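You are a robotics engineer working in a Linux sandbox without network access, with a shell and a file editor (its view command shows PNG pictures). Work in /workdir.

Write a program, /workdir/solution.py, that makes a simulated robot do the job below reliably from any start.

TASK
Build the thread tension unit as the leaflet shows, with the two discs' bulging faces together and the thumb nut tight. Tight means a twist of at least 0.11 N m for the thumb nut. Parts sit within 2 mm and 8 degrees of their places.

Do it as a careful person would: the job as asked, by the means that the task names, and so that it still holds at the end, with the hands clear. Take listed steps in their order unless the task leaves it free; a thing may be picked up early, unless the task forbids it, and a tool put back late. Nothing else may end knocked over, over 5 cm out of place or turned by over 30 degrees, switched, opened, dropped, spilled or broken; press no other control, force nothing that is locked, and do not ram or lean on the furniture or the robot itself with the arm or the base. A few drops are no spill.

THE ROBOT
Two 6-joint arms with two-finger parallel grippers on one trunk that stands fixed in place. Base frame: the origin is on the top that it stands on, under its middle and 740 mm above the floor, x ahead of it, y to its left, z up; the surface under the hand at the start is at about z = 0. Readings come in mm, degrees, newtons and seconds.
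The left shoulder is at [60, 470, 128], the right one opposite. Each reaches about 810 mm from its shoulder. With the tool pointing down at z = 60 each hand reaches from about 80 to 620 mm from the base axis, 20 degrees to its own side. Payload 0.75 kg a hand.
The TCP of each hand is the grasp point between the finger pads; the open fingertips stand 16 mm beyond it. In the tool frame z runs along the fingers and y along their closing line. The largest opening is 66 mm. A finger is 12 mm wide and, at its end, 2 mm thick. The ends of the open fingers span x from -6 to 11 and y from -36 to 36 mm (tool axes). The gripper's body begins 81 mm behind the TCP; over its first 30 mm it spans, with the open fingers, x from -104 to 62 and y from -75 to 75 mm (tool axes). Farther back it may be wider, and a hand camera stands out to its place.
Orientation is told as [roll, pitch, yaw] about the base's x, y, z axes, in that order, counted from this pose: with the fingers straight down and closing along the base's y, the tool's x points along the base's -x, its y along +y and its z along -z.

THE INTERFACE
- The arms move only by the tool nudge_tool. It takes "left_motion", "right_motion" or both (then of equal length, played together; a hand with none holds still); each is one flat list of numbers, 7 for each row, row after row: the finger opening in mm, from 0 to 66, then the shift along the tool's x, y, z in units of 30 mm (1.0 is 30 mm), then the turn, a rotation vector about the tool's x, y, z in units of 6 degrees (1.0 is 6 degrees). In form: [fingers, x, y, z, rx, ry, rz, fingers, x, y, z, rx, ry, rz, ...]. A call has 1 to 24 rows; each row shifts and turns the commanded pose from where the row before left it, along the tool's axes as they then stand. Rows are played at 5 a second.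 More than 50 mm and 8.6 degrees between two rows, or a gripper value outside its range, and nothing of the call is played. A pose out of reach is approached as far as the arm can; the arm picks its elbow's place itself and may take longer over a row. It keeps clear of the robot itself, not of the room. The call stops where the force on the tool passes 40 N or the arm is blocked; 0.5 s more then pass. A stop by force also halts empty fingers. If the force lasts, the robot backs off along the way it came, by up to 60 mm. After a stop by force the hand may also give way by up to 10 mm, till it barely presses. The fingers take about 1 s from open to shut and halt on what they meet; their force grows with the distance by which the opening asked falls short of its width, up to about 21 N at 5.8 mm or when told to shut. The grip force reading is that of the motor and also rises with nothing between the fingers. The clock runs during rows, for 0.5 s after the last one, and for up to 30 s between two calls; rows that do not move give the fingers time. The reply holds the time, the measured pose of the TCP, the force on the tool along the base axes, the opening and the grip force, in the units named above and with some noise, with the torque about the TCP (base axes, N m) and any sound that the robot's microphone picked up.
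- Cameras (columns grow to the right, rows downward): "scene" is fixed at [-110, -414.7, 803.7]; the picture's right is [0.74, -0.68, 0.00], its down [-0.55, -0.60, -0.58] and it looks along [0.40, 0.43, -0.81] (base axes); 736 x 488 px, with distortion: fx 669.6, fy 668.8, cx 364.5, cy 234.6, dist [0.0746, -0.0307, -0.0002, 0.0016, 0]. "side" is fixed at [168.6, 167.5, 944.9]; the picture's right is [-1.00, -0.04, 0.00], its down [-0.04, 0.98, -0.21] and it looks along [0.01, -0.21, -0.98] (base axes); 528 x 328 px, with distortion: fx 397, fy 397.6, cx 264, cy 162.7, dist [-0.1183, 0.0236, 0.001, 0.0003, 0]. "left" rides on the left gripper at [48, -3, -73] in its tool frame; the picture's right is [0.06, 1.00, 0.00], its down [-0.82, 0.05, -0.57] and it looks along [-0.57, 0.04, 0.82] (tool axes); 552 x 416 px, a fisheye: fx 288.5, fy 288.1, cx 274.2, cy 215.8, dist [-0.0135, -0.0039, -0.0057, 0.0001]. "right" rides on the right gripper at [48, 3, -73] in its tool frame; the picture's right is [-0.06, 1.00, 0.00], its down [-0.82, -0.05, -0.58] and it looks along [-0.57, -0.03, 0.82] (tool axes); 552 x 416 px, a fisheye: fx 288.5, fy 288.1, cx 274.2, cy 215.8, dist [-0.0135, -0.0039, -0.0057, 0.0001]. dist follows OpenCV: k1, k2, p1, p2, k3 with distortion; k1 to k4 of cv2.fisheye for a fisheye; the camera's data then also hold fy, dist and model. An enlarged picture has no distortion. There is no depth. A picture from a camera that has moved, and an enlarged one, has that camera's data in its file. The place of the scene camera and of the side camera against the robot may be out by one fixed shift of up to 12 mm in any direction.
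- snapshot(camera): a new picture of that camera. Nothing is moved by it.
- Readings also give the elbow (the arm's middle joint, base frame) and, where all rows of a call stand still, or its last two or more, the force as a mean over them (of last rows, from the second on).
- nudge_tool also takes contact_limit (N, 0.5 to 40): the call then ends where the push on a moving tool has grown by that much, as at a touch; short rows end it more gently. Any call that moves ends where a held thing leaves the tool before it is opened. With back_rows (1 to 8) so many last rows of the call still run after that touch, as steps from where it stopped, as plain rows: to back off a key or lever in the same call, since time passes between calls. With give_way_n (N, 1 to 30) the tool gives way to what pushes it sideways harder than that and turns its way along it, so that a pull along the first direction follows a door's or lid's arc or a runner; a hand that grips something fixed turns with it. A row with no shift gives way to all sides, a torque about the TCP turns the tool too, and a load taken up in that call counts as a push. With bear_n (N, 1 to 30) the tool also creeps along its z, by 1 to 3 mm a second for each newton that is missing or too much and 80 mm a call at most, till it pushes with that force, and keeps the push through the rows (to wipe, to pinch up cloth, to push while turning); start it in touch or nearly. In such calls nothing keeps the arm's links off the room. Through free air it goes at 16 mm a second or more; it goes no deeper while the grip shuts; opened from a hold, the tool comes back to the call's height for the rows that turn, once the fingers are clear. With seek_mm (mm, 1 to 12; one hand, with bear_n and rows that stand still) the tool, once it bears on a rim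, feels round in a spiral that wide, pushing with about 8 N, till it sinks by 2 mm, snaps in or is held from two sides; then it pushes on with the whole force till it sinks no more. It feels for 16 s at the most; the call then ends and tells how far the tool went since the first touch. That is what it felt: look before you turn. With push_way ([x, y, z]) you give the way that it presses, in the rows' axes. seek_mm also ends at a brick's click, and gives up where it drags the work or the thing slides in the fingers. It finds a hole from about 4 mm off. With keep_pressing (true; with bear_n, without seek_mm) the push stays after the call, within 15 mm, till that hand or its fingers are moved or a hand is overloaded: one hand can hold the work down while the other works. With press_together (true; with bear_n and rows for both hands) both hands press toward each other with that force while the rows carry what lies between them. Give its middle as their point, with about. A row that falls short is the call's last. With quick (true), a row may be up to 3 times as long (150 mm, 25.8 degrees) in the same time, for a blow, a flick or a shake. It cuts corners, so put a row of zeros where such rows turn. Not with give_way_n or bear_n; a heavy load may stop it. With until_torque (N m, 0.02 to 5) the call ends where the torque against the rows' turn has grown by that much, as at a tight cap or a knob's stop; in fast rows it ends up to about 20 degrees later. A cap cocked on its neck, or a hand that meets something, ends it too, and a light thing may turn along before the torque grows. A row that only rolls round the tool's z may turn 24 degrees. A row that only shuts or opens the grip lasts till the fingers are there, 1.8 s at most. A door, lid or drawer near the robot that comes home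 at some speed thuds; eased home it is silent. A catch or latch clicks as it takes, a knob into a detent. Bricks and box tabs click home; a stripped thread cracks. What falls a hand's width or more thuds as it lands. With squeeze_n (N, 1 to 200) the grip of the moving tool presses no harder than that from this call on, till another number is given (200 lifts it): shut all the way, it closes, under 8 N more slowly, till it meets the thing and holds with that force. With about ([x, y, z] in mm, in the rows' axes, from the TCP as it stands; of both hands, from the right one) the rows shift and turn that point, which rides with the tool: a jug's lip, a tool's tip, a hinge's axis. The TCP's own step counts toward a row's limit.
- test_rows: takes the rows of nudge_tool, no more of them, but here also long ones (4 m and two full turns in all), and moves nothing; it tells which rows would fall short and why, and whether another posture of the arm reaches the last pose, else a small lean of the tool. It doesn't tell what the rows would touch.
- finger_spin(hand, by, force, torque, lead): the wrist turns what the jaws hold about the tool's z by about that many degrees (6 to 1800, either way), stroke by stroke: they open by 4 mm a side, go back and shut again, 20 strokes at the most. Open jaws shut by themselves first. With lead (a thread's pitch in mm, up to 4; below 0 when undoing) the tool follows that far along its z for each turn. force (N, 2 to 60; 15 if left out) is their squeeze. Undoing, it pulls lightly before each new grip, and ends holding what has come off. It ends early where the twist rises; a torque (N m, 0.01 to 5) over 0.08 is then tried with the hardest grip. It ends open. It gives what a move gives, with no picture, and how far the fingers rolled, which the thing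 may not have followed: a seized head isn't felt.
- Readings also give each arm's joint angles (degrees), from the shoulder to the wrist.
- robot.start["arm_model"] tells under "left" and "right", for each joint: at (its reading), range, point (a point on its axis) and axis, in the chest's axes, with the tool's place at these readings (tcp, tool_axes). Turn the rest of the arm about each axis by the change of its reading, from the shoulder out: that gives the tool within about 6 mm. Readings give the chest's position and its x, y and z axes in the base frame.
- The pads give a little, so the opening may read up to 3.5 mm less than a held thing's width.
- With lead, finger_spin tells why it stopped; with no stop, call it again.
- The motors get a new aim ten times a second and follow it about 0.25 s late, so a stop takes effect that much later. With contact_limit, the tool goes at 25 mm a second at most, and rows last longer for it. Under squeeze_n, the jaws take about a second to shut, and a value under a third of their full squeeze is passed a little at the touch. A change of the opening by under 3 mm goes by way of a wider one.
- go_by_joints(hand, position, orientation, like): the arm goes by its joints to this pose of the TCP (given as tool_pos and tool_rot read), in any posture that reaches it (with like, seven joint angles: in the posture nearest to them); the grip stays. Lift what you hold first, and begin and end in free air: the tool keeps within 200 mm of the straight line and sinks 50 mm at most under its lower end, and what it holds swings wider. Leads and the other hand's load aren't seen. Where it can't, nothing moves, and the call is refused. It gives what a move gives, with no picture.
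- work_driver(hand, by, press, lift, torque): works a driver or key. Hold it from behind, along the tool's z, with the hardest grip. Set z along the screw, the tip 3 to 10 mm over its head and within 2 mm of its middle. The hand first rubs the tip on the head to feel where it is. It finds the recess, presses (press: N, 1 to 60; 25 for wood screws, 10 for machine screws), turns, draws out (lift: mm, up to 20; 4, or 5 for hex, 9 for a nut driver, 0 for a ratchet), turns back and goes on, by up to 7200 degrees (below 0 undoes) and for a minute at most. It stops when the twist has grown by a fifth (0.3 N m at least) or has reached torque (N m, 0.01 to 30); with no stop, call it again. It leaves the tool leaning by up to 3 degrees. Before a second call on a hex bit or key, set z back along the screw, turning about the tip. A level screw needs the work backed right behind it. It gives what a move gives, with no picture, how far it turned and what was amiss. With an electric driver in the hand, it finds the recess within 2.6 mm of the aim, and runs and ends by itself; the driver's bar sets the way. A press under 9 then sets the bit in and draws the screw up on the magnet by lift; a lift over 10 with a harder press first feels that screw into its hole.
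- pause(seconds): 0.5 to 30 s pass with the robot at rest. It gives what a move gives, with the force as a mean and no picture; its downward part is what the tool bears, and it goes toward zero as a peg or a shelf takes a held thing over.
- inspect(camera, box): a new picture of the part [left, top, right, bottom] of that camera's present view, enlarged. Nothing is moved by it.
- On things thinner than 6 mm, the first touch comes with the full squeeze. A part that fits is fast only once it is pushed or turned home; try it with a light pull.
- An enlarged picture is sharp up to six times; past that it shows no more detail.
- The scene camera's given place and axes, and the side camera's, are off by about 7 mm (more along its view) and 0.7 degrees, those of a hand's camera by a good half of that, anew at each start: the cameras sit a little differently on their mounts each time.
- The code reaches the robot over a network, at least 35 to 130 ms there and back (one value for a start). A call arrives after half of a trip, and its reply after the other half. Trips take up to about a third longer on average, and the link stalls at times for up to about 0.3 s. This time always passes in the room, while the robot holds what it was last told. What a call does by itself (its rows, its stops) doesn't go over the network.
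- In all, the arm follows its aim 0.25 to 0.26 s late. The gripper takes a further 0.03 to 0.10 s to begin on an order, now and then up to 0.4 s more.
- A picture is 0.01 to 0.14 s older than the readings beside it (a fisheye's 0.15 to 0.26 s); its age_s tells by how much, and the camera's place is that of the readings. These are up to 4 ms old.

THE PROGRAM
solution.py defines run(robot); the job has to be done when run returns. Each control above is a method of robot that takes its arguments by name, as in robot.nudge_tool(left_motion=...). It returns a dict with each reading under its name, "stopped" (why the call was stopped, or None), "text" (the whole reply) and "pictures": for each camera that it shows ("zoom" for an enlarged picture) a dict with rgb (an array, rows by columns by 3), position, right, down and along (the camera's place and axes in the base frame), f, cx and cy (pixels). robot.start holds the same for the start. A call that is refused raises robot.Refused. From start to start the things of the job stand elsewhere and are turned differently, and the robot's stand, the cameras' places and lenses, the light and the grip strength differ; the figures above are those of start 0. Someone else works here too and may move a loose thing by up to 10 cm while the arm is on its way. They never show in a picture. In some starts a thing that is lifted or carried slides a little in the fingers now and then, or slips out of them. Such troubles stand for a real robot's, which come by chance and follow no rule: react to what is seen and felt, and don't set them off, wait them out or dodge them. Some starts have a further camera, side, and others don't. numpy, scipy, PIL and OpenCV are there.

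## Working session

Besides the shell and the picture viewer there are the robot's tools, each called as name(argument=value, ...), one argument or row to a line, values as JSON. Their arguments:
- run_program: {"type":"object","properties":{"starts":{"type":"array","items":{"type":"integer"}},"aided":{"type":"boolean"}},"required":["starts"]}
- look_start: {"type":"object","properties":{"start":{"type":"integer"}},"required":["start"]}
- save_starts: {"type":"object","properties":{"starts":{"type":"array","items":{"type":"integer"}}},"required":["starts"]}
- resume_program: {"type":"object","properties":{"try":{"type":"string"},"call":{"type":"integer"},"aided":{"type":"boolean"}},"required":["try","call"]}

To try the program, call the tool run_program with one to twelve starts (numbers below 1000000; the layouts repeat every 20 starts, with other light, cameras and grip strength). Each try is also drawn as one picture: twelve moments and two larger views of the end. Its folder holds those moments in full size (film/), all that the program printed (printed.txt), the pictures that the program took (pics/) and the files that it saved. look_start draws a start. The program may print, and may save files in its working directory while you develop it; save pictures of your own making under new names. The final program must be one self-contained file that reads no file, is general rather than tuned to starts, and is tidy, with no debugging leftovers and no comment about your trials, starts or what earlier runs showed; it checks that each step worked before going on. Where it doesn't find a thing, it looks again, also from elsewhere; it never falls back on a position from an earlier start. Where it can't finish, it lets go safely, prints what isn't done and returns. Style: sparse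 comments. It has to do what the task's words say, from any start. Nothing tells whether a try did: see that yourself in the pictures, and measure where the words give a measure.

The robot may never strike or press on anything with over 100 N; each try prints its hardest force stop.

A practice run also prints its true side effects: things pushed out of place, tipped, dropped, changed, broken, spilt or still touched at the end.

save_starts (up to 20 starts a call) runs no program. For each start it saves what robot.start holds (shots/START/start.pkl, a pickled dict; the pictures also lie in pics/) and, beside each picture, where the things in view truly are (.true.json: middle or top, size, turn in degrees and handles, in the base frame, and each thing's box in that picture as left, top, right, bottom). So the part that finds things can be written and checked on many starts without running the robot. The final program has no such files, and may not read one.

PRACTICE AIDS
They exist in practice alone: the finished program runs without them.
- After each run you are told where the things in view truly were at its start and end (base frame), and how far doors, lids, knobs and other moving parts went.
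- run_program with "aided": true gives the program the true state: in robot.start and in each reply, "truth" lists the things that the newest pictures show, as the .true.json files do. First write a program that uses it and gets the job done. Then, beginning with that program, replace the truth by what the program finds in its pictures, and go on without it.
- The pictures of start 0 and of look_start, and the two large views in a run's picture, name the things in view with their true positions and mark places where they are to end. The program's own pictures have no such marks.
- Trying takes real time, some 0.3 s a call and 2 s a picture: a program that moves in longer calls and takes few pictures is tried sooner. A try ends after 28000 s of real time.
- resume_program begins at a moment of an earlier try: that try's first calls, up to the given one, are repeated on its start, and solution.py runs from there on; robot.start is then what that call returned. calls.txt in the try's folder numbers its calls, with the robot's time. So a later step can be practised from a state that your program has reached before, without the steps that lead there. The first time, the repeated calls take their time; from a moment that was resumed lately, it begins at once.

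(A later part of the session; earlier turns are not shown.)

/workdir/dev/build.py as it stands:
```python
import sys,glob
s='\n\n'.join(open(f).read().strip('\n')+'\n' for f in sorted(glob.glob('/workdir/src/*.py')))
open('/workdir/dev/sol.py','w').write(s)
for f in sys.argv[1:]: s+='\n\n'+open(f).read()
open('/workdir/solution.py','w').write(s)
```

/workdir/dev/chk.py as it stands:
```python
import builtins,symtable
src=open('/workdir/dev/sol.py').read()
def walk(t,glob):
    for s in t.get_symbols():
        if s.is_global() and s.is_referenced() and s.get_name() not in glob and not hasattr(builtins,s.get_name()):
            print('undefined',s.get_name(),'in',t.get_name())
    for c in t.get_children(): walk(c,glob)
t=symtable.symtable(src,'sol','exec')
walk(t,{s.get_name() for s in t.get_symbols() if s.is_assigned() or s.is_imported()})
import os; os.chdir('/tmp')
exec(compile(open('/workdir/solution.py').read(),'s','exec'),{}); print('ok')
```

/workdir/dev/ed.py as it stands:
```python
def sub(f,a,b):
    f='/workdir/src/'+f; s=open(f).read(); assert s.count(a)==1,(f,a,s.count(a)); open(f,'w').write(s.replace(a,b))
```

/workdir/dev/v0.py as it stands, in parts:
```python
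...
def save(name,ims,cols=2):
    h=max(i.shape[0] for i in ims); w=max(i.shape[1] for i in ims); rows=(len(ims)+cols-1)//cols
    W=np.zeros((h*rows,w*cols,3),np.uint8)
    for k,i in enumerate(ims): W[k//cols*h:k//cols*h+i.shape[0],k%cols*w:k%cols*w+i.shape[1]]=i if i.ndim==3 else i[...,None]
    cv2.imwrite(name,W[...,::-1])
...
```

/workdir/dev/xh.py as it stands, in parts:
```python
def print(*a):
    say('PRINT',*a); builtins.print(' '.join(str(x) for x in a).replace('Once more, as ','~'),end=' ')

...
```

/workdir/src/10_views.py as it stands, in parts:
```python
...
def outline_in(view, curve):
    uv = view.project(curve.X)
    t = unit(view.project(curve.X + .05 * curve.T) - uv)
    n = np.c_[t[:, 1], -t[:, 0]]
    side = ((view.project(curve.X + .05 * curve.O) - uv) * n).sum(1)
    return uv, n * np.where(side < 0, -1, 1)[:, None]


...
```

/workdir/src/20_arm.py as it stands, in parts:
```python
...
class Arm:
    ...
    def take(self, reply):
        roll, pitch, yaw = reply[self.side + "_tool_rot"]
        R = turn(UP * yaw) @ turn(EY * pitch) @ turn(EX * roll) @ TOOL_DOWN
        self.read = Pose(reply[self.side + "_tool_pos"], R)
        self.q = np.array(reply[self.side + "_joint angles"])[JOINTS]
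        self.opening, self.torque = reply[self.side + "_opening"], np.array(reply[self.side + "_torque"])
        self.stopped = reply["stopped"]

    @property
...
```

View /workdir/runs/045_start161/film.png

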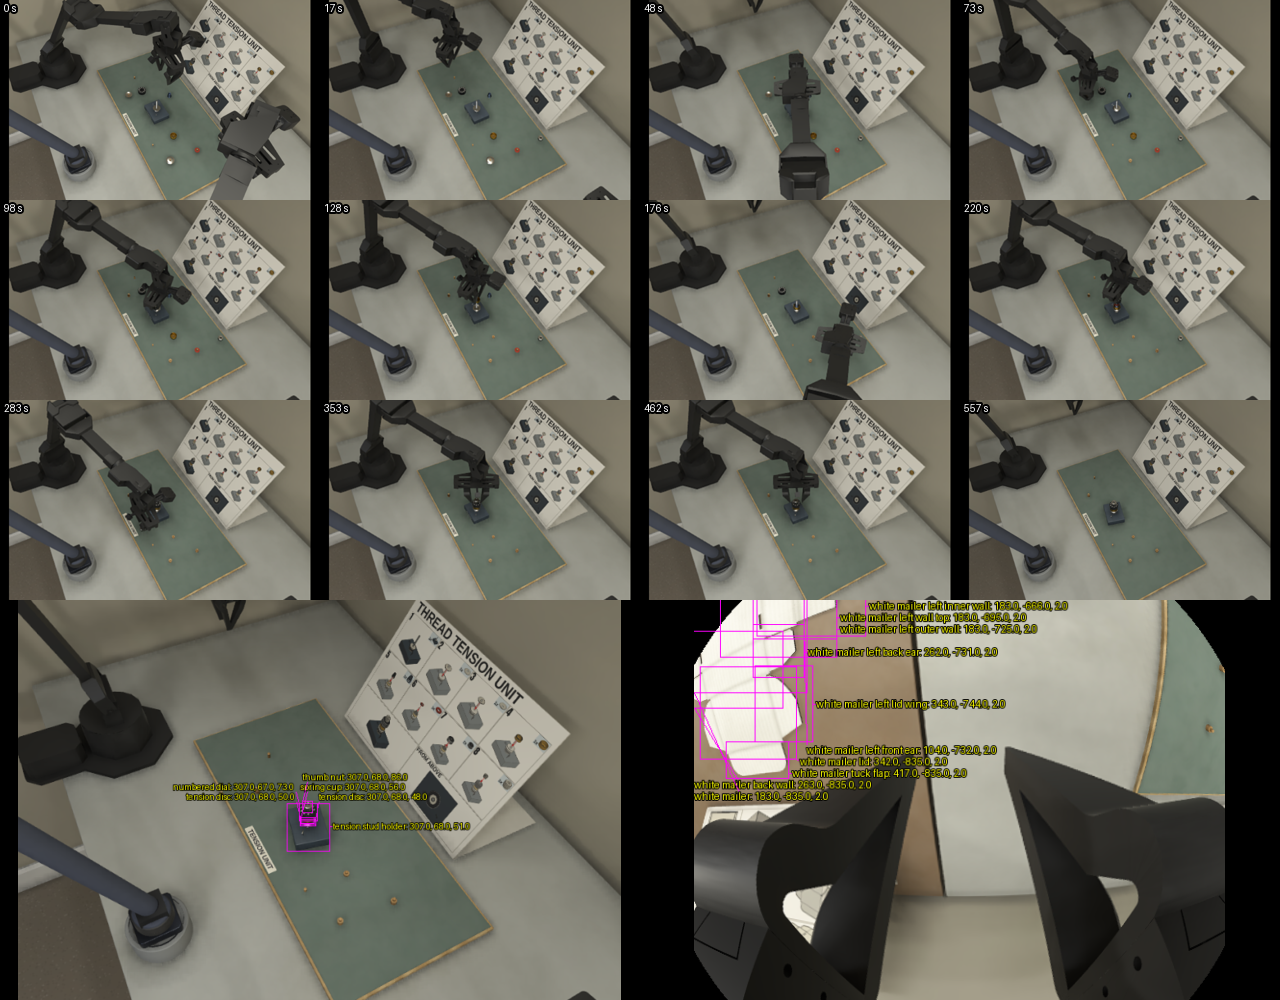

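View /workdir/v/a.png

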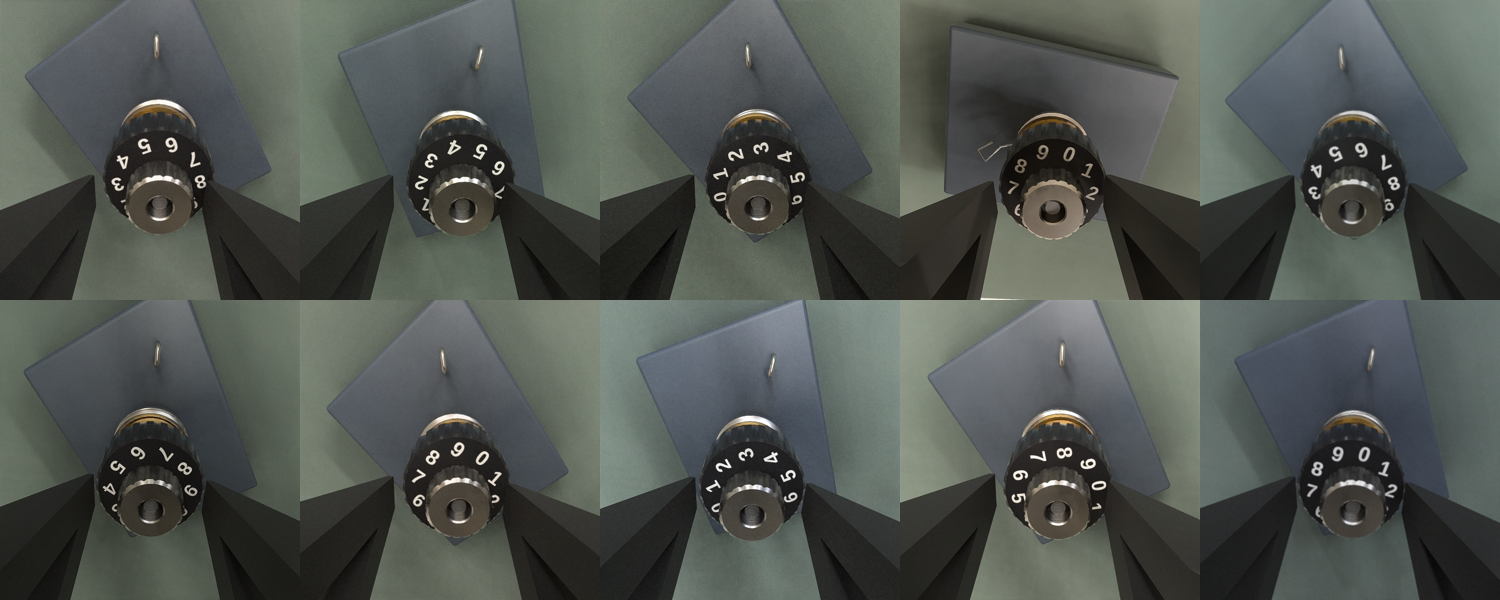

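```bash
cd /workdir && python3 - <<'E'
import ast,re,collections
s=open('solution.py').read(); t=ast.parse(s)
words=collections.Counter(re.findall(r'[A-Za-z_]\w*',s))
defs=[n.name for n in ast.walk(t) if isinstance(n,(ast.FunctionDef,ast.ClassDef))]
defs+=[x.id for n in t.body if isinstance(n,ast.Assign) for tt in n.targets for x in ast.walk(tt) if isinstance(x,ast.Name)]
defs+=[a.asname or a.name for n in t.body if isinstance(n,(ast.Import,ast.ImportFrom)) for a in n.names]
print('unused',[d for d in defs if words[d]<2])
attrs=collections.Counter((n.attr,isinstance(n.ctx,ast.Store)) for n in ast.walk(t) if isinstance(n,ast.Attribute))
print('never read',[a for a,st in attrs if st and (a,False) not in attrs])
for f in ast.walk(t):
    if isinstance(f,ast.FunctionDef):
        loads={n.id for n in ast.walk(f) if isinstance(n,ast.Name) and isinstance(n.ctx,ast.Load)}
        st={n.id for n in ast.walk(f) if isinstance(n,ast.Name) and isinstance(n.ctx,ast.Store)}|{a.arg for a in f.args.args}
        u=st-loads-{'_','self'}
        if u: print(f.name,u)
print(re.findall(r'.*(?:open\(|truth|pickle|debug|trial|TODO).*',s))
E
sed -n 1,22p solution.py; grep -n "^ *# [^-]" solution.py | cut -c1-135
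```

```text
unused ['__matmul__']
never read ['torque']
leaves_finger {'view'}
mat_outline {'eye', 'view'}
best_shift {'uv'}
differs {'view'}
model {'view'}
[]
"""Builds the thread tension unit.

Places are in the board frame (mm): origin on the table under the stud, axes along the board.
The hand cameras measure where the hands truly are in that frame.
"""
import copy
from collections import namedtuple

import cv2
import numpy as np
from scipy.ndimage import gaussian_filter1d

EX, EY, UP = np.eye(3)
TOOL_DOWN = np.diag([-1., 1., -1.])

MAT_Z, MAT_CENTRE, MAT_HALF, BOARD_HALF = 11., np.array([25., 0.]), (146., 316.), (150., 320.)
BLOCK_HALF, BLOCK_Z, BLOCK_BEVEL = (32., 42.), (12., 33.), 1.3
FLANGE_R, FLANGE_Z, STUD_R, STUD_TOP = 14., 46., 3., 90.
TIPS = np.array([3.7, 0., 16.])


class Trouble(Exception):
190:# Points of a model's outline with their tangents and outward directions, and how to find their edge.
316:            # Neighbouring points share their errors, so each counts for little.
396:# A joint with friction comes to rest short of its aim, by a like amount if it always comes the same way.
397:# The waist and the wrist come from opposite sides, so that the fingers swing little.
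400:# How far out the board's place and turn may be, then each arm's joint readings and its camera's mount.
643:# Heights count from a part's underside. hull: its outline as (radius, height), from below. rings: further edges.
644:# face: the edges of a plain top face (a negative radius for its hole). grip: where the fingertips hold it.
645:# seat: its height on the stud. ledge: what the fingertips must stay above there. peg: its height on a peg.
646:# under: the edges of its lower face.
704:        # Each band of the hull faces the eye up to some angle to either side; the outline runs between the bands.
798:            # How much farther the patch reaches than the body, each way; a shift and a common margin are let pass.
801:    # Seen end on, a lying spring looks much like a standing one, so the commoner case gets the benefit.
865:# Uprights of the robot itself, in the base frame: x, y, radius, height.
997:        # The hardest place to cover goes first, which keeps the boxes few.
1176:        # A thin part that lies flat is only caught well by upright fingers.
1307:# The points of the tool that are set on a part's middle: the pads' middle, and near the wrist's axis for spinning.
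1382:                # Aiming lower made no difference, so the fingertips stand on the support.
1418:                # Only the lower corners of leaning fingers get down to a flat part.
1509:            # A small tilt may only seem to fit better, most of all with the spring's uneven outline.
```

```bash
cd /workdir && grep -n -A9 "def best_shift" src/10_views.py; grep -n "best_shift" src/*.py
```

```text
372:def best_shift(view, curves, shifts, contrast, gap=2.):
373-    """The shift of an outline at which the colours on its two sides differ most as they should."""
374-    uv, n = (np.concatenate(a) for a in zip(*(outline_in(view, c) for c in curves)))
375-    at = view.project(np.concatenate([c.X for c in curves]) + shifts[:, None])
376-    score = contrast(view, sample(view.image, at - gap * n), sample(view.image, at + gap * n))
377-    return shifts[(score * view.shows(at)).sum(1).argmax()]
378-
379-
380-def grid(*axes):
381-    return np.stack(np.meshgrid(*axes, indexing="ij"), -1).reshape(-1, len(axes))
src/10_views.py:372:def best_shift(view, curves, shifts, contrast, gap=2.):
src/10_views.py:388:    guess = Pose(best_shift(view, curves, shifts, leaves_finger, 4.))
src/30_parts.py:97:    shift = best_shift(local, curves, grid(span, span, depth_doubt * np.array([-1.5, 0, 1.5])) @ axes, differs)
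src/30_parts.py:99:    shift = best_shift(local, curves, shift + grid(fine, fine, depth_doubt * np.linspace(-1, 1, 5)) @ axes, differs)
```

```bash
cd /workdir/dev && cat > e63.py <<'E'
from ed import sub
sub('10_views.py','''    uv, n = (np.concatenate(a) for a in zip(*(outline_in(view, c) for c in curves)))
    at = view''','''    n = np.concatenate([outline_in(view, c)[1] for c in curves])
    at = view''')
sub('20_arm.py','''        self.opening, self.torque = reply[self.side + "_opening"], np.array(reply[self.side + "_torque"])
        self.stopped = reply["stopped"]
''','''        self.opening, self.stopped = reply[self.side + "_opening"], reply["stopped"]
''')
E
python3 e63.py; cd .. && grep -n -A6 "^def outline_in" src/10_views.py; python3 dev/build.py && python3 dev/chk.py && cp solution.py dev/sol_046.py
```

```text
266:def outline_in(view, curve):
267-    uv = view.project(curve.X)
268-    t = unit(view.project(curve.X + .05 * curve.T) - uv)
269-    n = np.c_[t[:, 1], -t[:, 0]]
270-    side = ((view.project(curve.X + .05 * curve.O) - uv) * n).sum(1)
271-    return uv, n * np.where(side < 0, -1, 1)[:, None]
272-
ok
```

run_program(
  starts=[168,169,170,171,173,175,176,177,178,179],
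)

```text
start 168: the program ran to its end; ended at 547 s after 333 calls; force stops 0; side effects: none; picture: runs/046_start168/film.png
truly, at the start (base frame, mm): tension disc middle [220.0, -175.0, 21.0], turned -90.0 degrees; tension disc middle [210.0, 145.0, 21.0], turned -90.0 degrees; spring cup middle [275.0, -100.0, 21.0], turned -90.0 degrees; beehive spring middle [404.0, 21.0, 20.0], turned -32.0 degrees; stop washer middle [320.0, -185.0, 20.0], turned -90.0 degrees; numbered dial middle [220.0, 221.0, 18.0], turned -103.0 degrees; thumb nut middle [146.0, 150.0, 18.0], turned -128.0 degrees; tension stud holder middle [270.0, 20.0, 51.0], turned -90.0 degrees; tension unit job board middle [295.0, 20.0, 13.0], turned -90.0 degrees; tension unit leaflet middle [562.0, 38.0, 133.0], turned -90.0 degrees
truly, at the end (base frame, mm): tension disc middle [272.0, 24.0, 48.0], turned -78.0 degrees; tension disc middle [272.0, 24.0, 50.0], turned -91.0 degrees; spring cup middle [272.0, 24.0, 56.0], turned -81.0 degrees; numbered dial middle [271.0, 24.0, 73.0], turned -127.0 degrees; thumb nut middle [272.0, 24.0, 86.0], turned -37.0 degrees; white mailer left inner wall middle [133.0, -716.0, 2.0], turned to 0.0 degrees (shut 90.0, open 0.0); white mailer left lid wing middle [293.0, -794.0, 2.0], turned to 0.0 degrees (shut 90.0, open 0.0); white mailer left back ear middle [212.0, -781.0, 2.0], turned to 0.0 degrees (shut 90.0, open 0.0); white mailer left wall top middle [133.0, -745.0, 2.0], turned to 0.0 degrees (shut 90.0, open 0.0); white mailer left outer wall middle [133.0, -775.0, 2.0], turned to -0.0 degrees (shut 90.0, open 0.0)
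truly, parts that move: white mailer left inner wall turns from 90 (shut) to 0 (open) degrees: 0 at the start, 0 to 0 on the way, 0 at the end; white mailer left lid wing turns from 90 (shut) to 0 (open) degrees: 0 at the start, 0 to 0 on the way, 0 at the end; white mailer left back ear turns from 90 (shut) to 0 (open) degrees: 0 at the start, 0 to 0 on the way, 0 at the end; white mailer left wall top turns from 90 (shut) to 0 (open) degrees: 0 at the start, 0 to 0 on the way, 0 at the end; white mailer left outer wall turns from 90 (shut) to 0 (open) degrees: -0 at the start, -0 to -0 on the way, -0 at the end
Once more, as the spring is not where it was seen.
The unit is built, and the thumb nut took a twist of 0.150 N m.

start 169: the program ran to its end; ended at 490 s after 296 calls; force stops 0; side effects: none; picture: runs/046_start169/film.png
truly, at the start (base frame, mm): tension disc middle [170.0, -125.0, 21.0], turned -90.0 degrees; tension disc middle [160.0, 195.0, 21.0], turned -90.0 degrees; spring cup middle [225.0, -50.0, 21.0], turned -90.0 degrees; beehive spring middle [80.0, 185.0, 9.0], turned 110.0 degrees; stop washer middle [270.0, -135.0, 20.0], turned -90.0 degrees; numbered dial middle [104.0, 230.0, 18.0], turned 126.0 degrees; thumb nut middle [286.0, -29.0, 18.0], turned -19.0 degrees; tension stud holder middle [220.0, 70.0, 51.0], turned -90.0 degrees; tension unit job board middle [245.0, 70.0, 13.0], turned -90.0 degrees; tension unit leaflet middle [509.0, 99.0, 133.0], turned -90.0 degrees
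truly, at the end (base frame, mm): tension disc middle [222.0, 75.0, 48.0], turned -90.0 degrees; tension disc middle [223.0, 75.0, 50.0], turned -80.0 degrees; spring cup middle [222.0, 74.0, 56.0], turned -80.0 degrees; beehive spring middle [223.0, 75.0, 63.0], turned 133.0 degrees; stop washer middle [222.0, 74.0, 73.0], turned -74.0 degrees; numbered dial middle [222.0, 74.0, 73.0], turned 135.0 degrees; thumb nut middle [222.0, 75.0, 86.0], turned 84.0 degrees; white mailer left lid wing middle [243.0, -744.0, 2.0], turned to 0.0 degrees (shut 90.0, open 0.0); white mailer left back ear middle [162.0, -732.0, 2.0], turned to 0.0 degrees (shut 90.0, open 0.0); white mailer left inner wall middle [83.0, -666.0, 2.0], turned to 0.0 degrees (shut 90.0, open 0.0); white mailer left wall top middle [83.0, -695.0, 2.0], turned to 0.0 degrees (shut 90.0, open 0.0); white mailer left outer wall middle [83.0, -725.0, 2.0], turned to -0.0 degrees (shut 90.0, open 0.0); tension unit leaflet middle [509.0, 99.0, 133.0], turned -90.0 degrees; white mailer tuck flap middle [317.0, -835.0, 2.0], turned to -0.0 degrees (shut 90.0, open 0.0)
truly, parts that move: white mailer left lid wing turns from 90 (shut) to 0 (open) degrees: 0 at the start, 0 to 0 on the way, 0 at the end; white mailer left back ear turns from 90 (shut) to 0 (open) degrees: 0 at the start, 0 to 0 on the way, 0 at the end; white mailer left inner wall turns from 90 (shut) to 0 (open) degrees: 0 at the start, 0 to 0 on the way, 0 at the end; white mailer left wall top turns from 90 (shut) to 0 (open) degrees: 0 at the start, 0 to 0 on the way, 0 at the end; white mailer left outer wall turns from 90 (shut) to 0 (open) degrees: -0 at the start, -0 to -0 on the way, -0 at the end; white mailer tuck flap turns from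 90 (shut) to 0 (open) degrees: -0 at the start, -0 to -0 on the way, -0 at the end
Once more, as the spring is not where it was seen.
The unit is built, and the thumb nut took a twist of 0.160 N m.

start 170: the program ran to its end; ended at 426 s after 246 calls; force stops 0; side effects: none; picture: runs/046_start170/film.png
truly, at the start (base frame, mm): tension disc middle [270.0, -175.0, 21.0], turned -90.0 degrees; tension disc middle [260.0, 145.0, 21.0], turned -90.0 degrees; spring cup middle [325.0, -100.0, 21.0], turned -90.0 degrees; beehive spring middle [237.0, -49.0, 20.0], turned -60.0 degrees; stop washer middle [370.0, -185.0, 20.0], turned -90.0 degrees; numbered dial middle [469.0, 40.0, 18.0], turned -14.0 degrees; thumb nut middle [436.0, 103.0, 18.0], turned 98.0 degrees; tension stud holder middle [320.0, 20.0, 51.0], turned -90.0 degrees; tension unit job board middle [345.0, 20.0, 13.0], turned -90.0 degrees; tension unit leaflet middle [611.0, 54.0, 133.0], turned -91.0 degrees
truly, at the end (base frame, mm): tension disc middle [319.0, 20.0, 48.0], turned -86.0 degrees; tension disc middle [319.0, 20.0, 50.0], turned -98.0 degrees; spring cup middle [319.0, 20.0, 56.0], turned -95.0 degrees; beehive spring middle [319.0, 20.0, 63.0], turned -69.0 degrees; stop washer middle [318.0, 20.0, 73.0], turned -74.0 degrees; numbered dial middle [319.0, 20.0, 73.0], turned -61.0 degrees; thumb nut middle [319.0, 20.0, 86.0], turned -158.0 degrees; white mailer left inner wall middle [183.0, -716.0, 2.0], turned to 0.0 degrees (shut 90.0, open 0.0); white mailer left wall top middle [183.0, -745.0, 2.0], turned to 0.0 degrees (shut 90.0, open 0.0); white mailer left back ear middle [262.0, -782.0, 2.0], turned to 0.0 degrees (shut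 90.0, open 0.0); white mailer left lid wing middle [343.0, -794.0, 2.0], turned to 0.0 degrees (shut 90.0, open 0.0); white mailer left outer wall middle [183.0, -775.0, 2.0], turned to -0.0 degrees (shut 90.0, open 0.0)
truly, parts that move: white mailer left inner wall turns from 90 (shut) to 0 (open) degrees: 0 at the start, 0 to 0 on the way, 0 at the end; white mailer left wall top turns from 90 (shut) to 0 (open) degrees: 0 at the start, 0 to 0 on the way, 0 at the end; white mailer left back ear turns from 90 (shut) to 0 (open) degrees: 0 at the start, 0 to 0 on the way, 0 at the end; white mailer left lid wing turns from 90 (shut) to 0 (open) degrees: 0 at the start, 0 to 0 on the way, 0 at the end; white mailer left outer wall turns from 90 (shut) to 0 (open) degrees: -0 at the start, -0 to -0 on the way, -0 at the end
The unit is built, and the thumb nut took a twist of 0.160 N m.

start 171: the program ran to its end; ended at 515 s after 296 calls; force stops 0; side effects: none; picture: runs/046_start171/film.png
truly, at the start (base frame, mm): tension disc middle [270.0, -125.0, 21.0], turned -90.0 degrees; tension disc middle [260.0, 195.0, 21.0], turned -90.0 degrees; spring cup middle [325.0, -50.0, 21.0], turned -90.0 degrees; beehive spring middle [357.0, 352.0, 20.0], turned -144.0 degrees; stop washer middle [370.0, -135.0, 20.0], turned -90.0 degrees; numbered dial middle [397.0, -46.0, 18.0], turned -32.0 degrees; thumb nut middle [402.0, -154.0, 18.0], turned 13.0 degrees; tension stud holder middle [320.0, 70.0, 51.0], turned -90.0 degrees; tension unit job board middle [345.0, 70.0, 13.0], turned -90.0 degrees; tension unit leaflet middle [611.0, 86.0, 133.0], turned -90.0 degrees
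truly, at the end (base frame, mm): tension disc middle [318.0, 72.0, 48.0], turned -86.0 degrees; tension disc middle [318.0, 72.0, 50.0], turned -90.0 degrees; spring cup middle [318.0, 72.0, 56.0], turned -86.0 degrees; beehive spring middle [318.0, 72.0, 63.0], turned -175.0 degrees; stop washer middle [318.0, 72.0, 73.0], turned -28.0 degrees; numbered dial middle [318.0, 72.0, 73.0], turned -16.0 degrees; thumb nut middle [318.0, 72.0, 86.0], turned 77.0 degrees; white mailer left inner wall middle [183.0, -666.0, 2.0], turned to 0.0 degrees (shut 90.0, open 0.0); white mailer left back ear middle [262.0, -732.0, 2.0], turned to 0.0 degrees (shut 90.0, open 0.0); white mailer left wall top middle [183.0, -695.0, 2.0], turned to 0.0 degrees (shut 90.0, open 0.0); white mailer left lid wing middle [343.0, -744.0, 2.0], turned to 0.0 degrees (shut 90.0, open 0.0); white mailer left outer wall middle [183.0, -725.0, 2.0], turned to -0.0 degrees (shut 90.0, open 0.0); white mailer left front ear middle [103.0, -732.0, 2.0], turned to -0.0 degrees (shut 90.0, open 0.0); white mailer lid middle [342.0, -835.0, 2.0], turned to -0.0 degrees (shut 90.0, open 0.0); white mailer back wall middle [263.0, -835.0, 2.0], turned to -0.0 degrees (shut 90.0, open 0.0); white mailer tuck flap middle [417.0, -835.0, 2.0], turned to -0.0 degrees (shut 90.0, open 0.0)
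truly, parts that move: white mailer left inner wall turns from 90 (shut) to 0 (open) degrees: 0 at the start, 0 to 0 on the way, 0 at the end; white mailer left wall top turns from 90 (shut) to 0 (open) degrees: 0 at the start, 0 to 0 on the way, 0 at the end; white mailer left back ear turns from 90 (shut) to 0 (open) degrees: 0 at the start, 0 to 0 on the way, 0 at the end; white mailer left lid wing turns from 90 (shut) to 0 (open) degrees: 0 at the start, 0 to 0 on the way, 0 at the end; white mailer left outer wall turns from 90 (shut) to 0 (open) degrees: -0 at the start, -0 to -0 on the way, -0 at the end; white mailer left front ear turns from 90 (shut) to 0 (open) degrees: -0 at the start, -0 to -0 on the way, -0 at the end; white mailer lid turns from 90 (shut) to 0 (open) degrees: -0 at the start, -0 to -0 on the way, -0 at the end; white mailer back wall turns from 90 (shut) to 0 (open) degrees: -0 at the start, -0 to -0 on the way, -0 at the end
The unit is built, and the thumb nut took a twist of 0.160 N m.

start 173: the program ran to its end; ended at 491 s after 267 calls; force stops 0; side effects: none; picture: runs/046_start173/film.png
truly, at the start (base frame, mm): tension disc middle [170.0, -125.0, 21.0], turned -90.0 degrees; tension disc middle [160.0, 195.0, 21.0], turned -90.0 degrees; spring cup middle [225.0, -50.0, 21.0], turned -90.0 degrees; beehive spring middle [272.0, 347.0, 20.0], turned -43.0 degrees; stop washer middle [270.0, -135.0, 20.0], turned -90.0 degrees; numbered dial middle [309.0, -69.0, 18.0], turned -79.0 degrees; thumb nut middle [280.0, 102.0, 18.0], turned -93.0 degrees; tension stud holder middle [220.0, 70.0, 51.0], turned -90.0 degrees; tension unit job board middle [245.0, 70.0, 13.0], turned -90.0 degrees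; tension unit leaflet middle [514.0, 86.0, 133.0], turned -90.0 degrees
truly, at the end (base frame, mm): tension disc middle [222.0, 75.0, 48.0], turned -91.0 degrees; tension disc middle [221.0, 75.0, 50.0], turned -80.0 degrees; spring cup middle [223.0, 75.0, 56.0], turned -81.0 degrees; stop washer middle [222.0, 74.0, 73.0], turned -80.0 degrees; numbered dial middle [222.0, 75.0, 73.0], turned -71.0 degrees; thumb nut middle [222.0, 74.0, 86.0], turned 107.0 degrees; white mailer left lid wing middle [243.0, -744.0, 2.0], turned to 0.0 degrees (shut 90.0, open 0.0); white mailer left back ear middle [162.0, -732.0, 2.0], turned to 0.0 degrees (shut 90.0, open 0.0); white mailer left inner wall middle [83.0, -666.0, 2.0], turned to 0.0 degrees (shut 90.0, open 0.0); white mailer left wall top middle [83.0, -695.0, 2.0], turned to 0.0 degrees (shut 90.0, open 0.0); white mailer left outer wall middle [83.0, -725.0, 2.0], turned to -0.0 degrees (shut 90.0, open 0.0); white mailer tuck flap middle [317.0, -835.0, 2.0], turned to -0.0 degrees (shut 90.0, open 0.0); white mailer lid middle [242.0, -835.0, 2.0], turned to -0.0 degrees (shut 90.0, open 0.0)
truly, parts that move: white mailer left lid wing turns from 90 (shut) to 0 (open) degrees: 0 at the start, 0 to 0 on the way, 0 at the end; white mailer left back ear turns from 90 (shut) to 0 (open) degrees: 0 at the start, 0 to 0 on the way, 0 at the end; white mailer left inner wall turns from 90 (shut) to 0 (open) degrees: 0 at the start, 0 to 0 on the way, 0 at the end; white mailer left wall top turns from 90 (shut) to 0 (open) degrees: 0 at the start, 0 to 0 on the way, 0 at the end; white mailer left outer wall turns from 90 (shut) to 0 (open) degrees: -0 at the start, -0 to -0 on the way, -0 at the end; white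 mailer tuck flap turns from 90 (shut) to 0 (open) degrees: -0 at the start, -0 to -0 on the way, -0 at the end; white mailer lid turns from 90 (shut) to 0 (open) degrees: -0 at the start, -0 to -0 on the way, -0 at the end
The unit is built, and the thumb nut took a twist of 0.160 N m.

start 175: the program ran to its end; ended at 738 s after 400 calls; force stops 0; side effects: none; picture: runs/046_start175/film.png
truly, at the start (base frame, mm): tension disc middle [170.0, -125.0, 21.0], turned -90.0 degrees; tension disc middle [160.0, 195.0, 21.0], turned -90.0 degrees; spring cup middle [225.0, -50.0, 21.0], turned -90.0 degrees; beehive spring middle [267.0, 289.0, 20.0], turned 36.0 degrees; stop washer middle [270.0, -135.0, 20.0], turned -90.0 degrees; numbered dial middle [222.0, 147.0, 18.0], turned 121.0 degrees; thumb nut middle [335.0, 149.0, 18.0], turned 64.0 degrees; tension unit leaflet middle [520.0, 99.0, 133.0], turned -89.0 degrees; tension stud holder middle [220.0, 70.0, 51.0], turned -90.0 degrees; tension unit job board middle [245.0, 70.0, 13.0], turned -90.0 degrees
truly, at the end (base frame, mm): tension disc middle [219.0, 72.0, 48.0], turned -96.0 degrees; tension disc middle [218.0, 72.0, 50.0], turned -85.0 degrees; spring cup middle [219.0, 72.0, 56.0], turned -88.0 degrees; beehive spring middle [219.0, 72.0, 63.0], turned -12.0 degrees; stop washer middle [219.0, 71.0, 73.0], turned -89.0 degrees; numbered dial middle [218.0, 72.0, 73.0], turned 126.0 degrees; thumb nut middle [219.0, 72.0, 86.0], turned 167.0 degrees; white mailer left lid wing middle [243.0, -744.0, 2.0], turned to 0.0 degrees (shut 90.0, open 0.0); white mailer left back ear middle [162.0, -732.0, 2.0], turned to 0.0 degrees (shut 90.0, open 0.0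); white mailer left inner wall middle [83.0, -666.0, 2.0], turned to 0.0 degrees (shut 90.0, open 0.0); white mailer left wall top middle [83.0, -695.0, 2.0], turned to 0.0 degrees (shut 90.0, open 0.0); white mailer left outer wall middle [83.0, -725.0, 2.0], turned to -0.0 degrees (shut 90.0, open 0.0); white mailer tuck flap middle [317.0, -835.0, 2.0], turned to -0.0 degrees (shut 90.0, open 0.0); white mailer lid middle [242.0, -835.0, 2.0], turned to -0.0 degrees (shut 90.0, open 0.0)
truly, parts that move: white mailer left inner wall turns from 90 (shut) to 0 (open) degrees: 0 at the start, 0 to 0 on the way, 0 at the end; white mailer left lid wing turns from 90 (shut) to 0 (open) degrees: 0 at the start, 0 to 0 on the way, 0 at the end; white mailer left back ear turns from 90 (shut) to 0 (open) degrees: 0 at the start, 0 to 0 on the way, 0 at the end; white mailer tuck flap turns from 90 (shut) to 0 (open) degrees: -0 at the start, -0 to -0 on the way, -0 at the end; white mailer lid turns from 90 (shut) to 0 (open) degrees: -0 at the start, -0 to -0 on the way, -0 at the end; white mailer left outer wall turns from 90 (shut) to 0 (open) degrees: -0 at the start, -0 to -0 on the way, -0 at the end; white mailer left wall top turns from 90 (shut) to 0 (open) degrees: 0 at the start, 0 to 0 on the way, 0 at the end
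The unit is built, and the thumb nut took a twist of 0.140 N m.

start 176: the program ran to its end; ended at 473 s after 268 calls; force stops 0; side effects: none; picture: runs/046_start176/film.png
truly, at the start (base frame, mm): tension disc middle [270.0, -125.0, 21.0], turned -90.0 degrees; tension disc middle [260.0, 195.0, 21.0], turned -90.0 degrees; spring cup middle [325.0, -50.0, 21.0], turned -90.0 degrees; beehive spring middle [204.0, 239.0, 20.0], turned 70.0 degrees; stop washer middle [370.0, -135.0, 20.0], turned -90.0 degrees; numbered dial middle [209.0, 79.0, 18.0], turned -6.0 degrees; thumb nut middle [314.0, 160.0, 18.0], turned 74.0 degrees; tension stud holder middle [320.0, 70.0, 51.0], turned -90.0 degrees; tension unit job board middle [345.0, 70.0, 13.0], turned -90.0 degrees; tension unit leaflet middle [620.0, 35.0, 133.0], turned -90.0 degrees
truly, at the end (base frame, mm): tension disc middle [319.0, 72.0, 48.0], turned -82.0 degrees; tension disc middle [319.0, 72.0, 50.0], turned -88.0 degrees; spring cup middle [319.0, 71.0, 56.0], turned -86.0 degrees; beehive spring middle [320.0, 71.0, 63.0], turned 67.0 degrees; stop washer middle [319.0, 71.0, 73.0], turned -75.0 degrees; numbered dial middle [319.0, 72.0, 73.0], turned 5.0 degrees; thumb nut middle [319.0, 72.0, 86.0], turned -159.0 degrees; white mailer left inner wall middle [183.0, -666.0, 2.0], turned to 0.0 degrees (shut 90.0, open 0.0); white mailer left wall top middle [183.0, -695.0, 2.0], turned to 0.0 degrees (shut 90.0, open 0.0); white mailer left back ear middle [262.0, -731.0, 2.0], turned to 0.0 degrees (shut 90.0, open 0.0); white mailer left lid wing middle [343.0, -744.0, 2.0], turned to 0.0 degrees (shut 90.0, open 0.0); white mailer left outer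 wall middle [183.0, -725.0, 2.0], turned to -0.0 degrees (shut 90.0, open 0.0); white mailer left front ear middle [104.0, -732.0, 2.0], turned to -0.0 degrees (shut 90.0, open 0.0); white mailer lid middle [342.0, -835.0, 2.0], turned to -0.0 degrees (shut 90.0, open 0.0)
truly, parts that move: white mailer left inner wall turns from 90 (shut) to 0 (open) degrees: 0 at the start, 0 to 0 on the way, 0 at the end; white mailer left wall top turns from 90 (shut) to 0 (open) degrees: 0 at the start, 0 to 0 on the way, 0 at the end; white mailer left back ear turns from 90 (shut) to 0 (open) degrees: 0 at the start, 0 to 0 on the way, 0 at the end; white mailer left lid wing turns from 90 (shut) to 0 (open) degrees: 0 at the start, 0 to 0 on the way, 0 at the end; white mailer left outer wall turns from 90 (shut) to 0 (open) degrees: -0 at the start, -0 to -0 on the way, -0 at the end; white mailer left front ear turns from 90 (shut) to 0 (open) degrees: -0 at the start, -0 to -0 on the way, -0 at the end; white mailer lid turns from 90 (shut) to 0 (open) degrees: -0 at the start, -0 to -0 on the way, -0 at the end; white mailer back wall turns from 90 (shut) to 0 (open) degrees: -0 at the start, -0 to -0 on the way, -0 at the end
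The unit is built, and the thumb nut took a twist of 0.160 N m.

start 177: the program ran to its end; ended at 591 s after 315 calls; force stops 0; side effects: none; picture: runs/046_start177/film.png
truly, at the start (base frame, mm): tension disc middle [170.0, -125.0, 21.0], turned -90.0 degrees; tension disc middle [160.0, 195.0, 21.0], turned -90.0 degrees; spring cup middle [225.0, -50.0, 21.0], turned -90.0 degrees; beehive spring middle [128.0, 44.0, 20.0], turned -173.0 degrees; stop washer middle [270.0, -135.0, 20.0], turned -90.0 degrees; numbered dial middle [341.0, 207.0, 18.0], turned 125.0 degrees; thumb nut middle [303.0, 11.0, 18.0], turned -65.0 degrees; tension unit leaflet middle [513.0, 48.0, 133.0], turned -91.0 degrees; tension stud holder middle [220.0, 70.0, 51.0], turned -90.0 degrees; tension unit job board middle [245.0, 70.0, 13.0], turned -90.0 degrees
truly, at the end (base frame, mm): tension disc middle [218.0, 72.0, 48.0], turned -95.0 degrees; tension disc middle [218.0, 72.0, 50.0], turned -86.0 degrees; spring cup middle [218.0, 72.0, 56.0], turned -88.0 degrees; beehive spring middle [219.0, 72.0, 63.0], turned 94.0 degrees; stop washer middle [218.0, 72.0, 73.0], turned -83.0 degrees; numbered dial middle [218.0, 73.0, 73.0], turned 118.0 degrees; thumb nut middle [218.0, 72.0, 86.0], turned 11.0 degrees; white mailer left lid wing middle [243.0, -744.0, 2.0], turned to 0.0 degrees (shut 90.0, open 0.0); white mailer left back ear middle [162.0, -732.0, 2.0], turned to 0.0 degrees (shut 90.0, open 0.0); white mailer left inner wall middle [83.0, -666.0, 2.0], turned to 0.0 degrees (shut 90.0, open 0.0); white mailer left wall top middle [83.0, -695.0, 2.0], turned to 0.0 degrees (shut 90.0, open 0.0); white mailer left outer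 wall middle [83.0, -725.0, 2.0], turned to -0.0 degrees (shut 90.0, open 0.0); white mailer tuck flap middle [317.0, -835.0, 2.0], turned to -0.0 degrees (shut 90.0, open 0.0)
truly, parts that move: white mailer left lid wing turns from 90 (shut) to 0 (open) degrees: 0 at the start, 0 to 0 on the way, 0 at the end; white mailer tuck flap turns from 90 (shut) to 0 (open) degrees: -0 at the start, -0 to -0 on the way, -0 at the end; white mailer lid turns from 90 (shut) to 0 (open) degrees: -0 at the start, -0 to -0 on the way, -0 at the end; white mailer left back ear turns from 90 (shut) to 0 (open) degrees: 0 at the start, 0 to 0 on the way, 0 at the end; white mailer left inner wall turns from 90 (shut) to 0 (open) degrees: 0 at the start, 0 to 0 on the way, 0 at the end; white mailer left outer wall turns from 90 (shut) to 0 (open) degrees: -0 at the start, -0 to -0 on the way, -0 at the end; white mailer left wall top turns from 90 (shut) to 0 (open) degrees: 0 at the start, 0 to 0 on the way, 0 at the end
The unit is built, and the thumb nut took a twist of 0.130 N m.

start 178: the program ran to its end; ended at 460 s after 259 calls; force stops 0; side effects: none; picture: runs/046_start178/film.png
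truly, at the start (base frame, mm): tension disc middle [220.0, -175.0, 21.0], turned -90.0 degrees; tension disc middle [210.0, 145.0, 21.0], turned -90.0 degrees; spring cup middle [275.0, -100.0, 21.0], turned -90.0 degrees; beehive spring middle [160.0, 85.0, 20.0], turned -92.0 degrees; stop washer middle [320.0, -185.0, 20.0], turned -90.0 degrees; numbered dial middle [178.0, 198.0, 18.0], turned 88.0 degrees; thumb nut middle [419.0, 71.0, 18.0], turned 27.0 degrees; tension stud holder middle [270.0, 20.0, 51.0], turned -90.0 degrees; tension unit job board middle [295.0, 20.0, 13.0], turned -90.0 degrees; tension unit leaflet middle [565.0, 20.0, 133.0], turned -90.0 degrees
truly, at the end (base frame, mm): tension disc middle [271.0, 23.0, 48.0], turned -80.0 degrees; tension disc middle [271.0, 23.0, 50.0], turned -92.0 degrees; spring cup middle [270.0, 23.0, 56.0], turned -83.0 degrees; beehive spring middle [271.0, 22.0, 63.0], turned -65.0 degrees; stop washer middle [270.0, 23.0, 73.0], turned -81.0 degrees; numbered dial middle [271.0, 22.0, 73.0], turned 86.0 degrees; thumb nut middle [271.0, 23.0, 86.0], turned 172.0 degrees; white mailer left inner wall middle [133.0, -716.0, 2.0], turned to 0.0 degrees (shut 90.0, open 0.0); white mailer left lid wing middle [293.0, -794.0, 2.0], turned to 0.0 degrees (shut 90.0, open 0.0); white mailer left back ear middle [212.0, -782.0, 2.0], turned to 0.0 degrees (shut 90.0, open 0.0); white mailer left wall top middle [133.0, -745.0, 2.0], turned to 0.0 degrees (shut 90.0, open 0.0); white mailer left outer wall middle [133.0, -775.0, 2.0], turned to -0.0 degrees (shut 90.0, open 0.0)
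truly, parts that move: white mailer left inner wall turns from 90 (shut) to 0 (open) degrees: 0 at the start, 0 to 0 on the way, 0 at the end; white mailer left lid wing turns from 90 (shut) to 0 (open) degrees: 0 at the start, 0 to 0 on the way, 0 at the end; white mailer left back ear turns from 90 (shut) to 0 (open) degrees: 0 at the start, 0 to 0 on the way, 0 at the end; white mailer left wall top turns from 90 (shut) to 0 (open) degrees: 0 at the start, 0 to 0 on the way, 0 at the end; white mailer left outer wall turns from 90 (shut) to 0 (open) degrees: -0 at the start, -0 to -0 on the way, -0 at the end
The unit is built, and the thumb nut took a twist of 0.160 N m.

start 179: the program ran to its end; ended at 540 s after 302 calls; force stops 0; side effects: none; picture: runs/046_start179/film.png
truly, at the start (base frame, mm): tension disc middle [220.0, -125.0, 21.0], turned -90.0 degrees; tension disc middle [210.0, 195.0, 21.0], turned -90.0 degrees; spring cup middle [275.0, -50.0, 21.0], turned -90.0 degrees; beehive spring middle [151.0, 262.0, 20.0], turned 108.0 degrees; stop washer middle [320.0, -135.0, 20.0], turned -90.0 degrees; numbered dial middle [154.0, 51.0, 18.0], turned -82.0 degrees; thumb nut middle [284.0, -127.0, 18.0], turned -36.0 degrees; tension stud holder middle [270.0, 70.0, 51.0], turned -90.0 degrees; tension unit job board middle [295.0, 70.0, 13.0], turned -90.0 degrees; tension unit leaflet middle [565.0, 70.0, 133.0], turned -90.0 degrees
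truly, at the end (base frame, mm): tension disc middle [272.0, 75.0, 48.0], turned -72.0 degrees; tension disc middle [273.0, 75.0, 50.0], turned -90.0 degrees; spring cup middle [272.0, 75.0, 56.0], turned -75.0 degrees; numbered dial middle [272.0, 74.0, 73.0], turned -70.0 degrees; thumb nut middle [272.0, 75.0, 86.0], turned 49.0 degrees; white mailer left lid wing middle [293.0, -744.0, 2.0], turned to 0.0 degrees (shut 90.0, open 0.0); white mailer left inner wall middle [133.0, -666.0, 2.0], turned to 0.0 degrees (shut 90.0, open 0.0); white mailer left back ear middle [212.0, -731.0, 2.0], turned to 0.0 degrees (shut 90.0, open 0.0); white mailer left wall top middle [133.0, -695.0, 2.0], turned to 0.0 degrees (shut 90.0, open 0.0); white mailer left outer wall middle [133.0, -725.0, 2.0], turned to -0.0 degrees (shut 90.0, open 0.0)
truly, parts that move: white mailer left lid wing turns from 90 (shut) to 0 (open) degrees: 0 at the start, 0 to 0 on the way, 0 at the end; white mailer left inner wall turns from 90 (shut) to 0 (open) degrees: 0 at the start, 0 to 0 on the way, 0 at the end; white mailer left back ear turns from 90 (shut) to 0 (open) degrees: 0 at the start, 0 to 0 on the way, 0 at the end; white mailer left wall top turns from 90 (shut) to 0 (open) degrees: 0 at the start, 0 to 0 on the way, 0 at the end; white mailer left outer wall turns from 90 (shut) to 0 (open) degrees: -0 at the start, -0 to -0 on the way, -0 at the end; white mailer tuck flap turns from 90 (shut) to 0 (open) degrees: -0 at the start, -0 to -0 on the way, -0 at the end; white mailer lid turns from 90 (shut) to 0 (open) degrees: -0 at the start, -0 to -0 on the way, -0 at the end
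The unit is built, and the thumb nut took a twist of 0.160 N m.
```

```bash
cd /workdir; python3 - <<'E'
import glob,numpy as np,json
from PIL import Image, ImageDraw
def pics(s,k='zoom'): return sorted(glob.glob(f'/workdir/runs/046_start{s}/pics/*{k}*.png'),key=lambda p:int(p.split('/')[-1].split('_')[0]))
out=Image.new('RGB',(1500,600))
for i,s in enumerate((168,169,170,171,173,175,176,177,178,179)):
    best=None
    for f in pics(s):
        a=np.asarray(Image.open(f).convert('RGB').resize((300,300))).astype(int)
        red=((a[...,0]>1.9*a[...,1])&(a[...,0]>90)).sum(); blue=((a[...,2]>1.7*a[...,0])&(a[...,2]>90)).sum()
        if red>350 and blue>120: best=f
    if best:
        im=Image.open(best).convert('RGB').resize((300,300)); ImageDraw.Draw(im).text((4,4),str(s)); out.paste(im,(i%5*300,i//5*300))
out.save('v/a.png')
o=Image.new('RGB',(1472,488*2))
for r,s in enumerate((168,169)):
    sc=pics(s,'scene'); print(s,[p.split('/')[-1] for p in sc])
    for c,f in enumerate((sc[0],sc[-1])): o.paste(Image.open(f).convert('RGB').resize((736,488)),(c*736,r*488))
o.save('v/b.png')
E
cmp solution.py runs/046_start168/solution.py && echo same; grep -c until_torque runs/046_start175/calls.txt runs/046_start170/calls.txt; grep -n -m1 until_torque runs/046_start175/calls.txt | cut -c1-60
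```

```text
168 ['000_scene.png', '004_scene.png', '131_scene.png']
169 ['000_scene.png', '004_scene.png', '118_scene.png']
same
runs/046_start175/calls.txt:0
runs/046_start170/calls.txt:0
```

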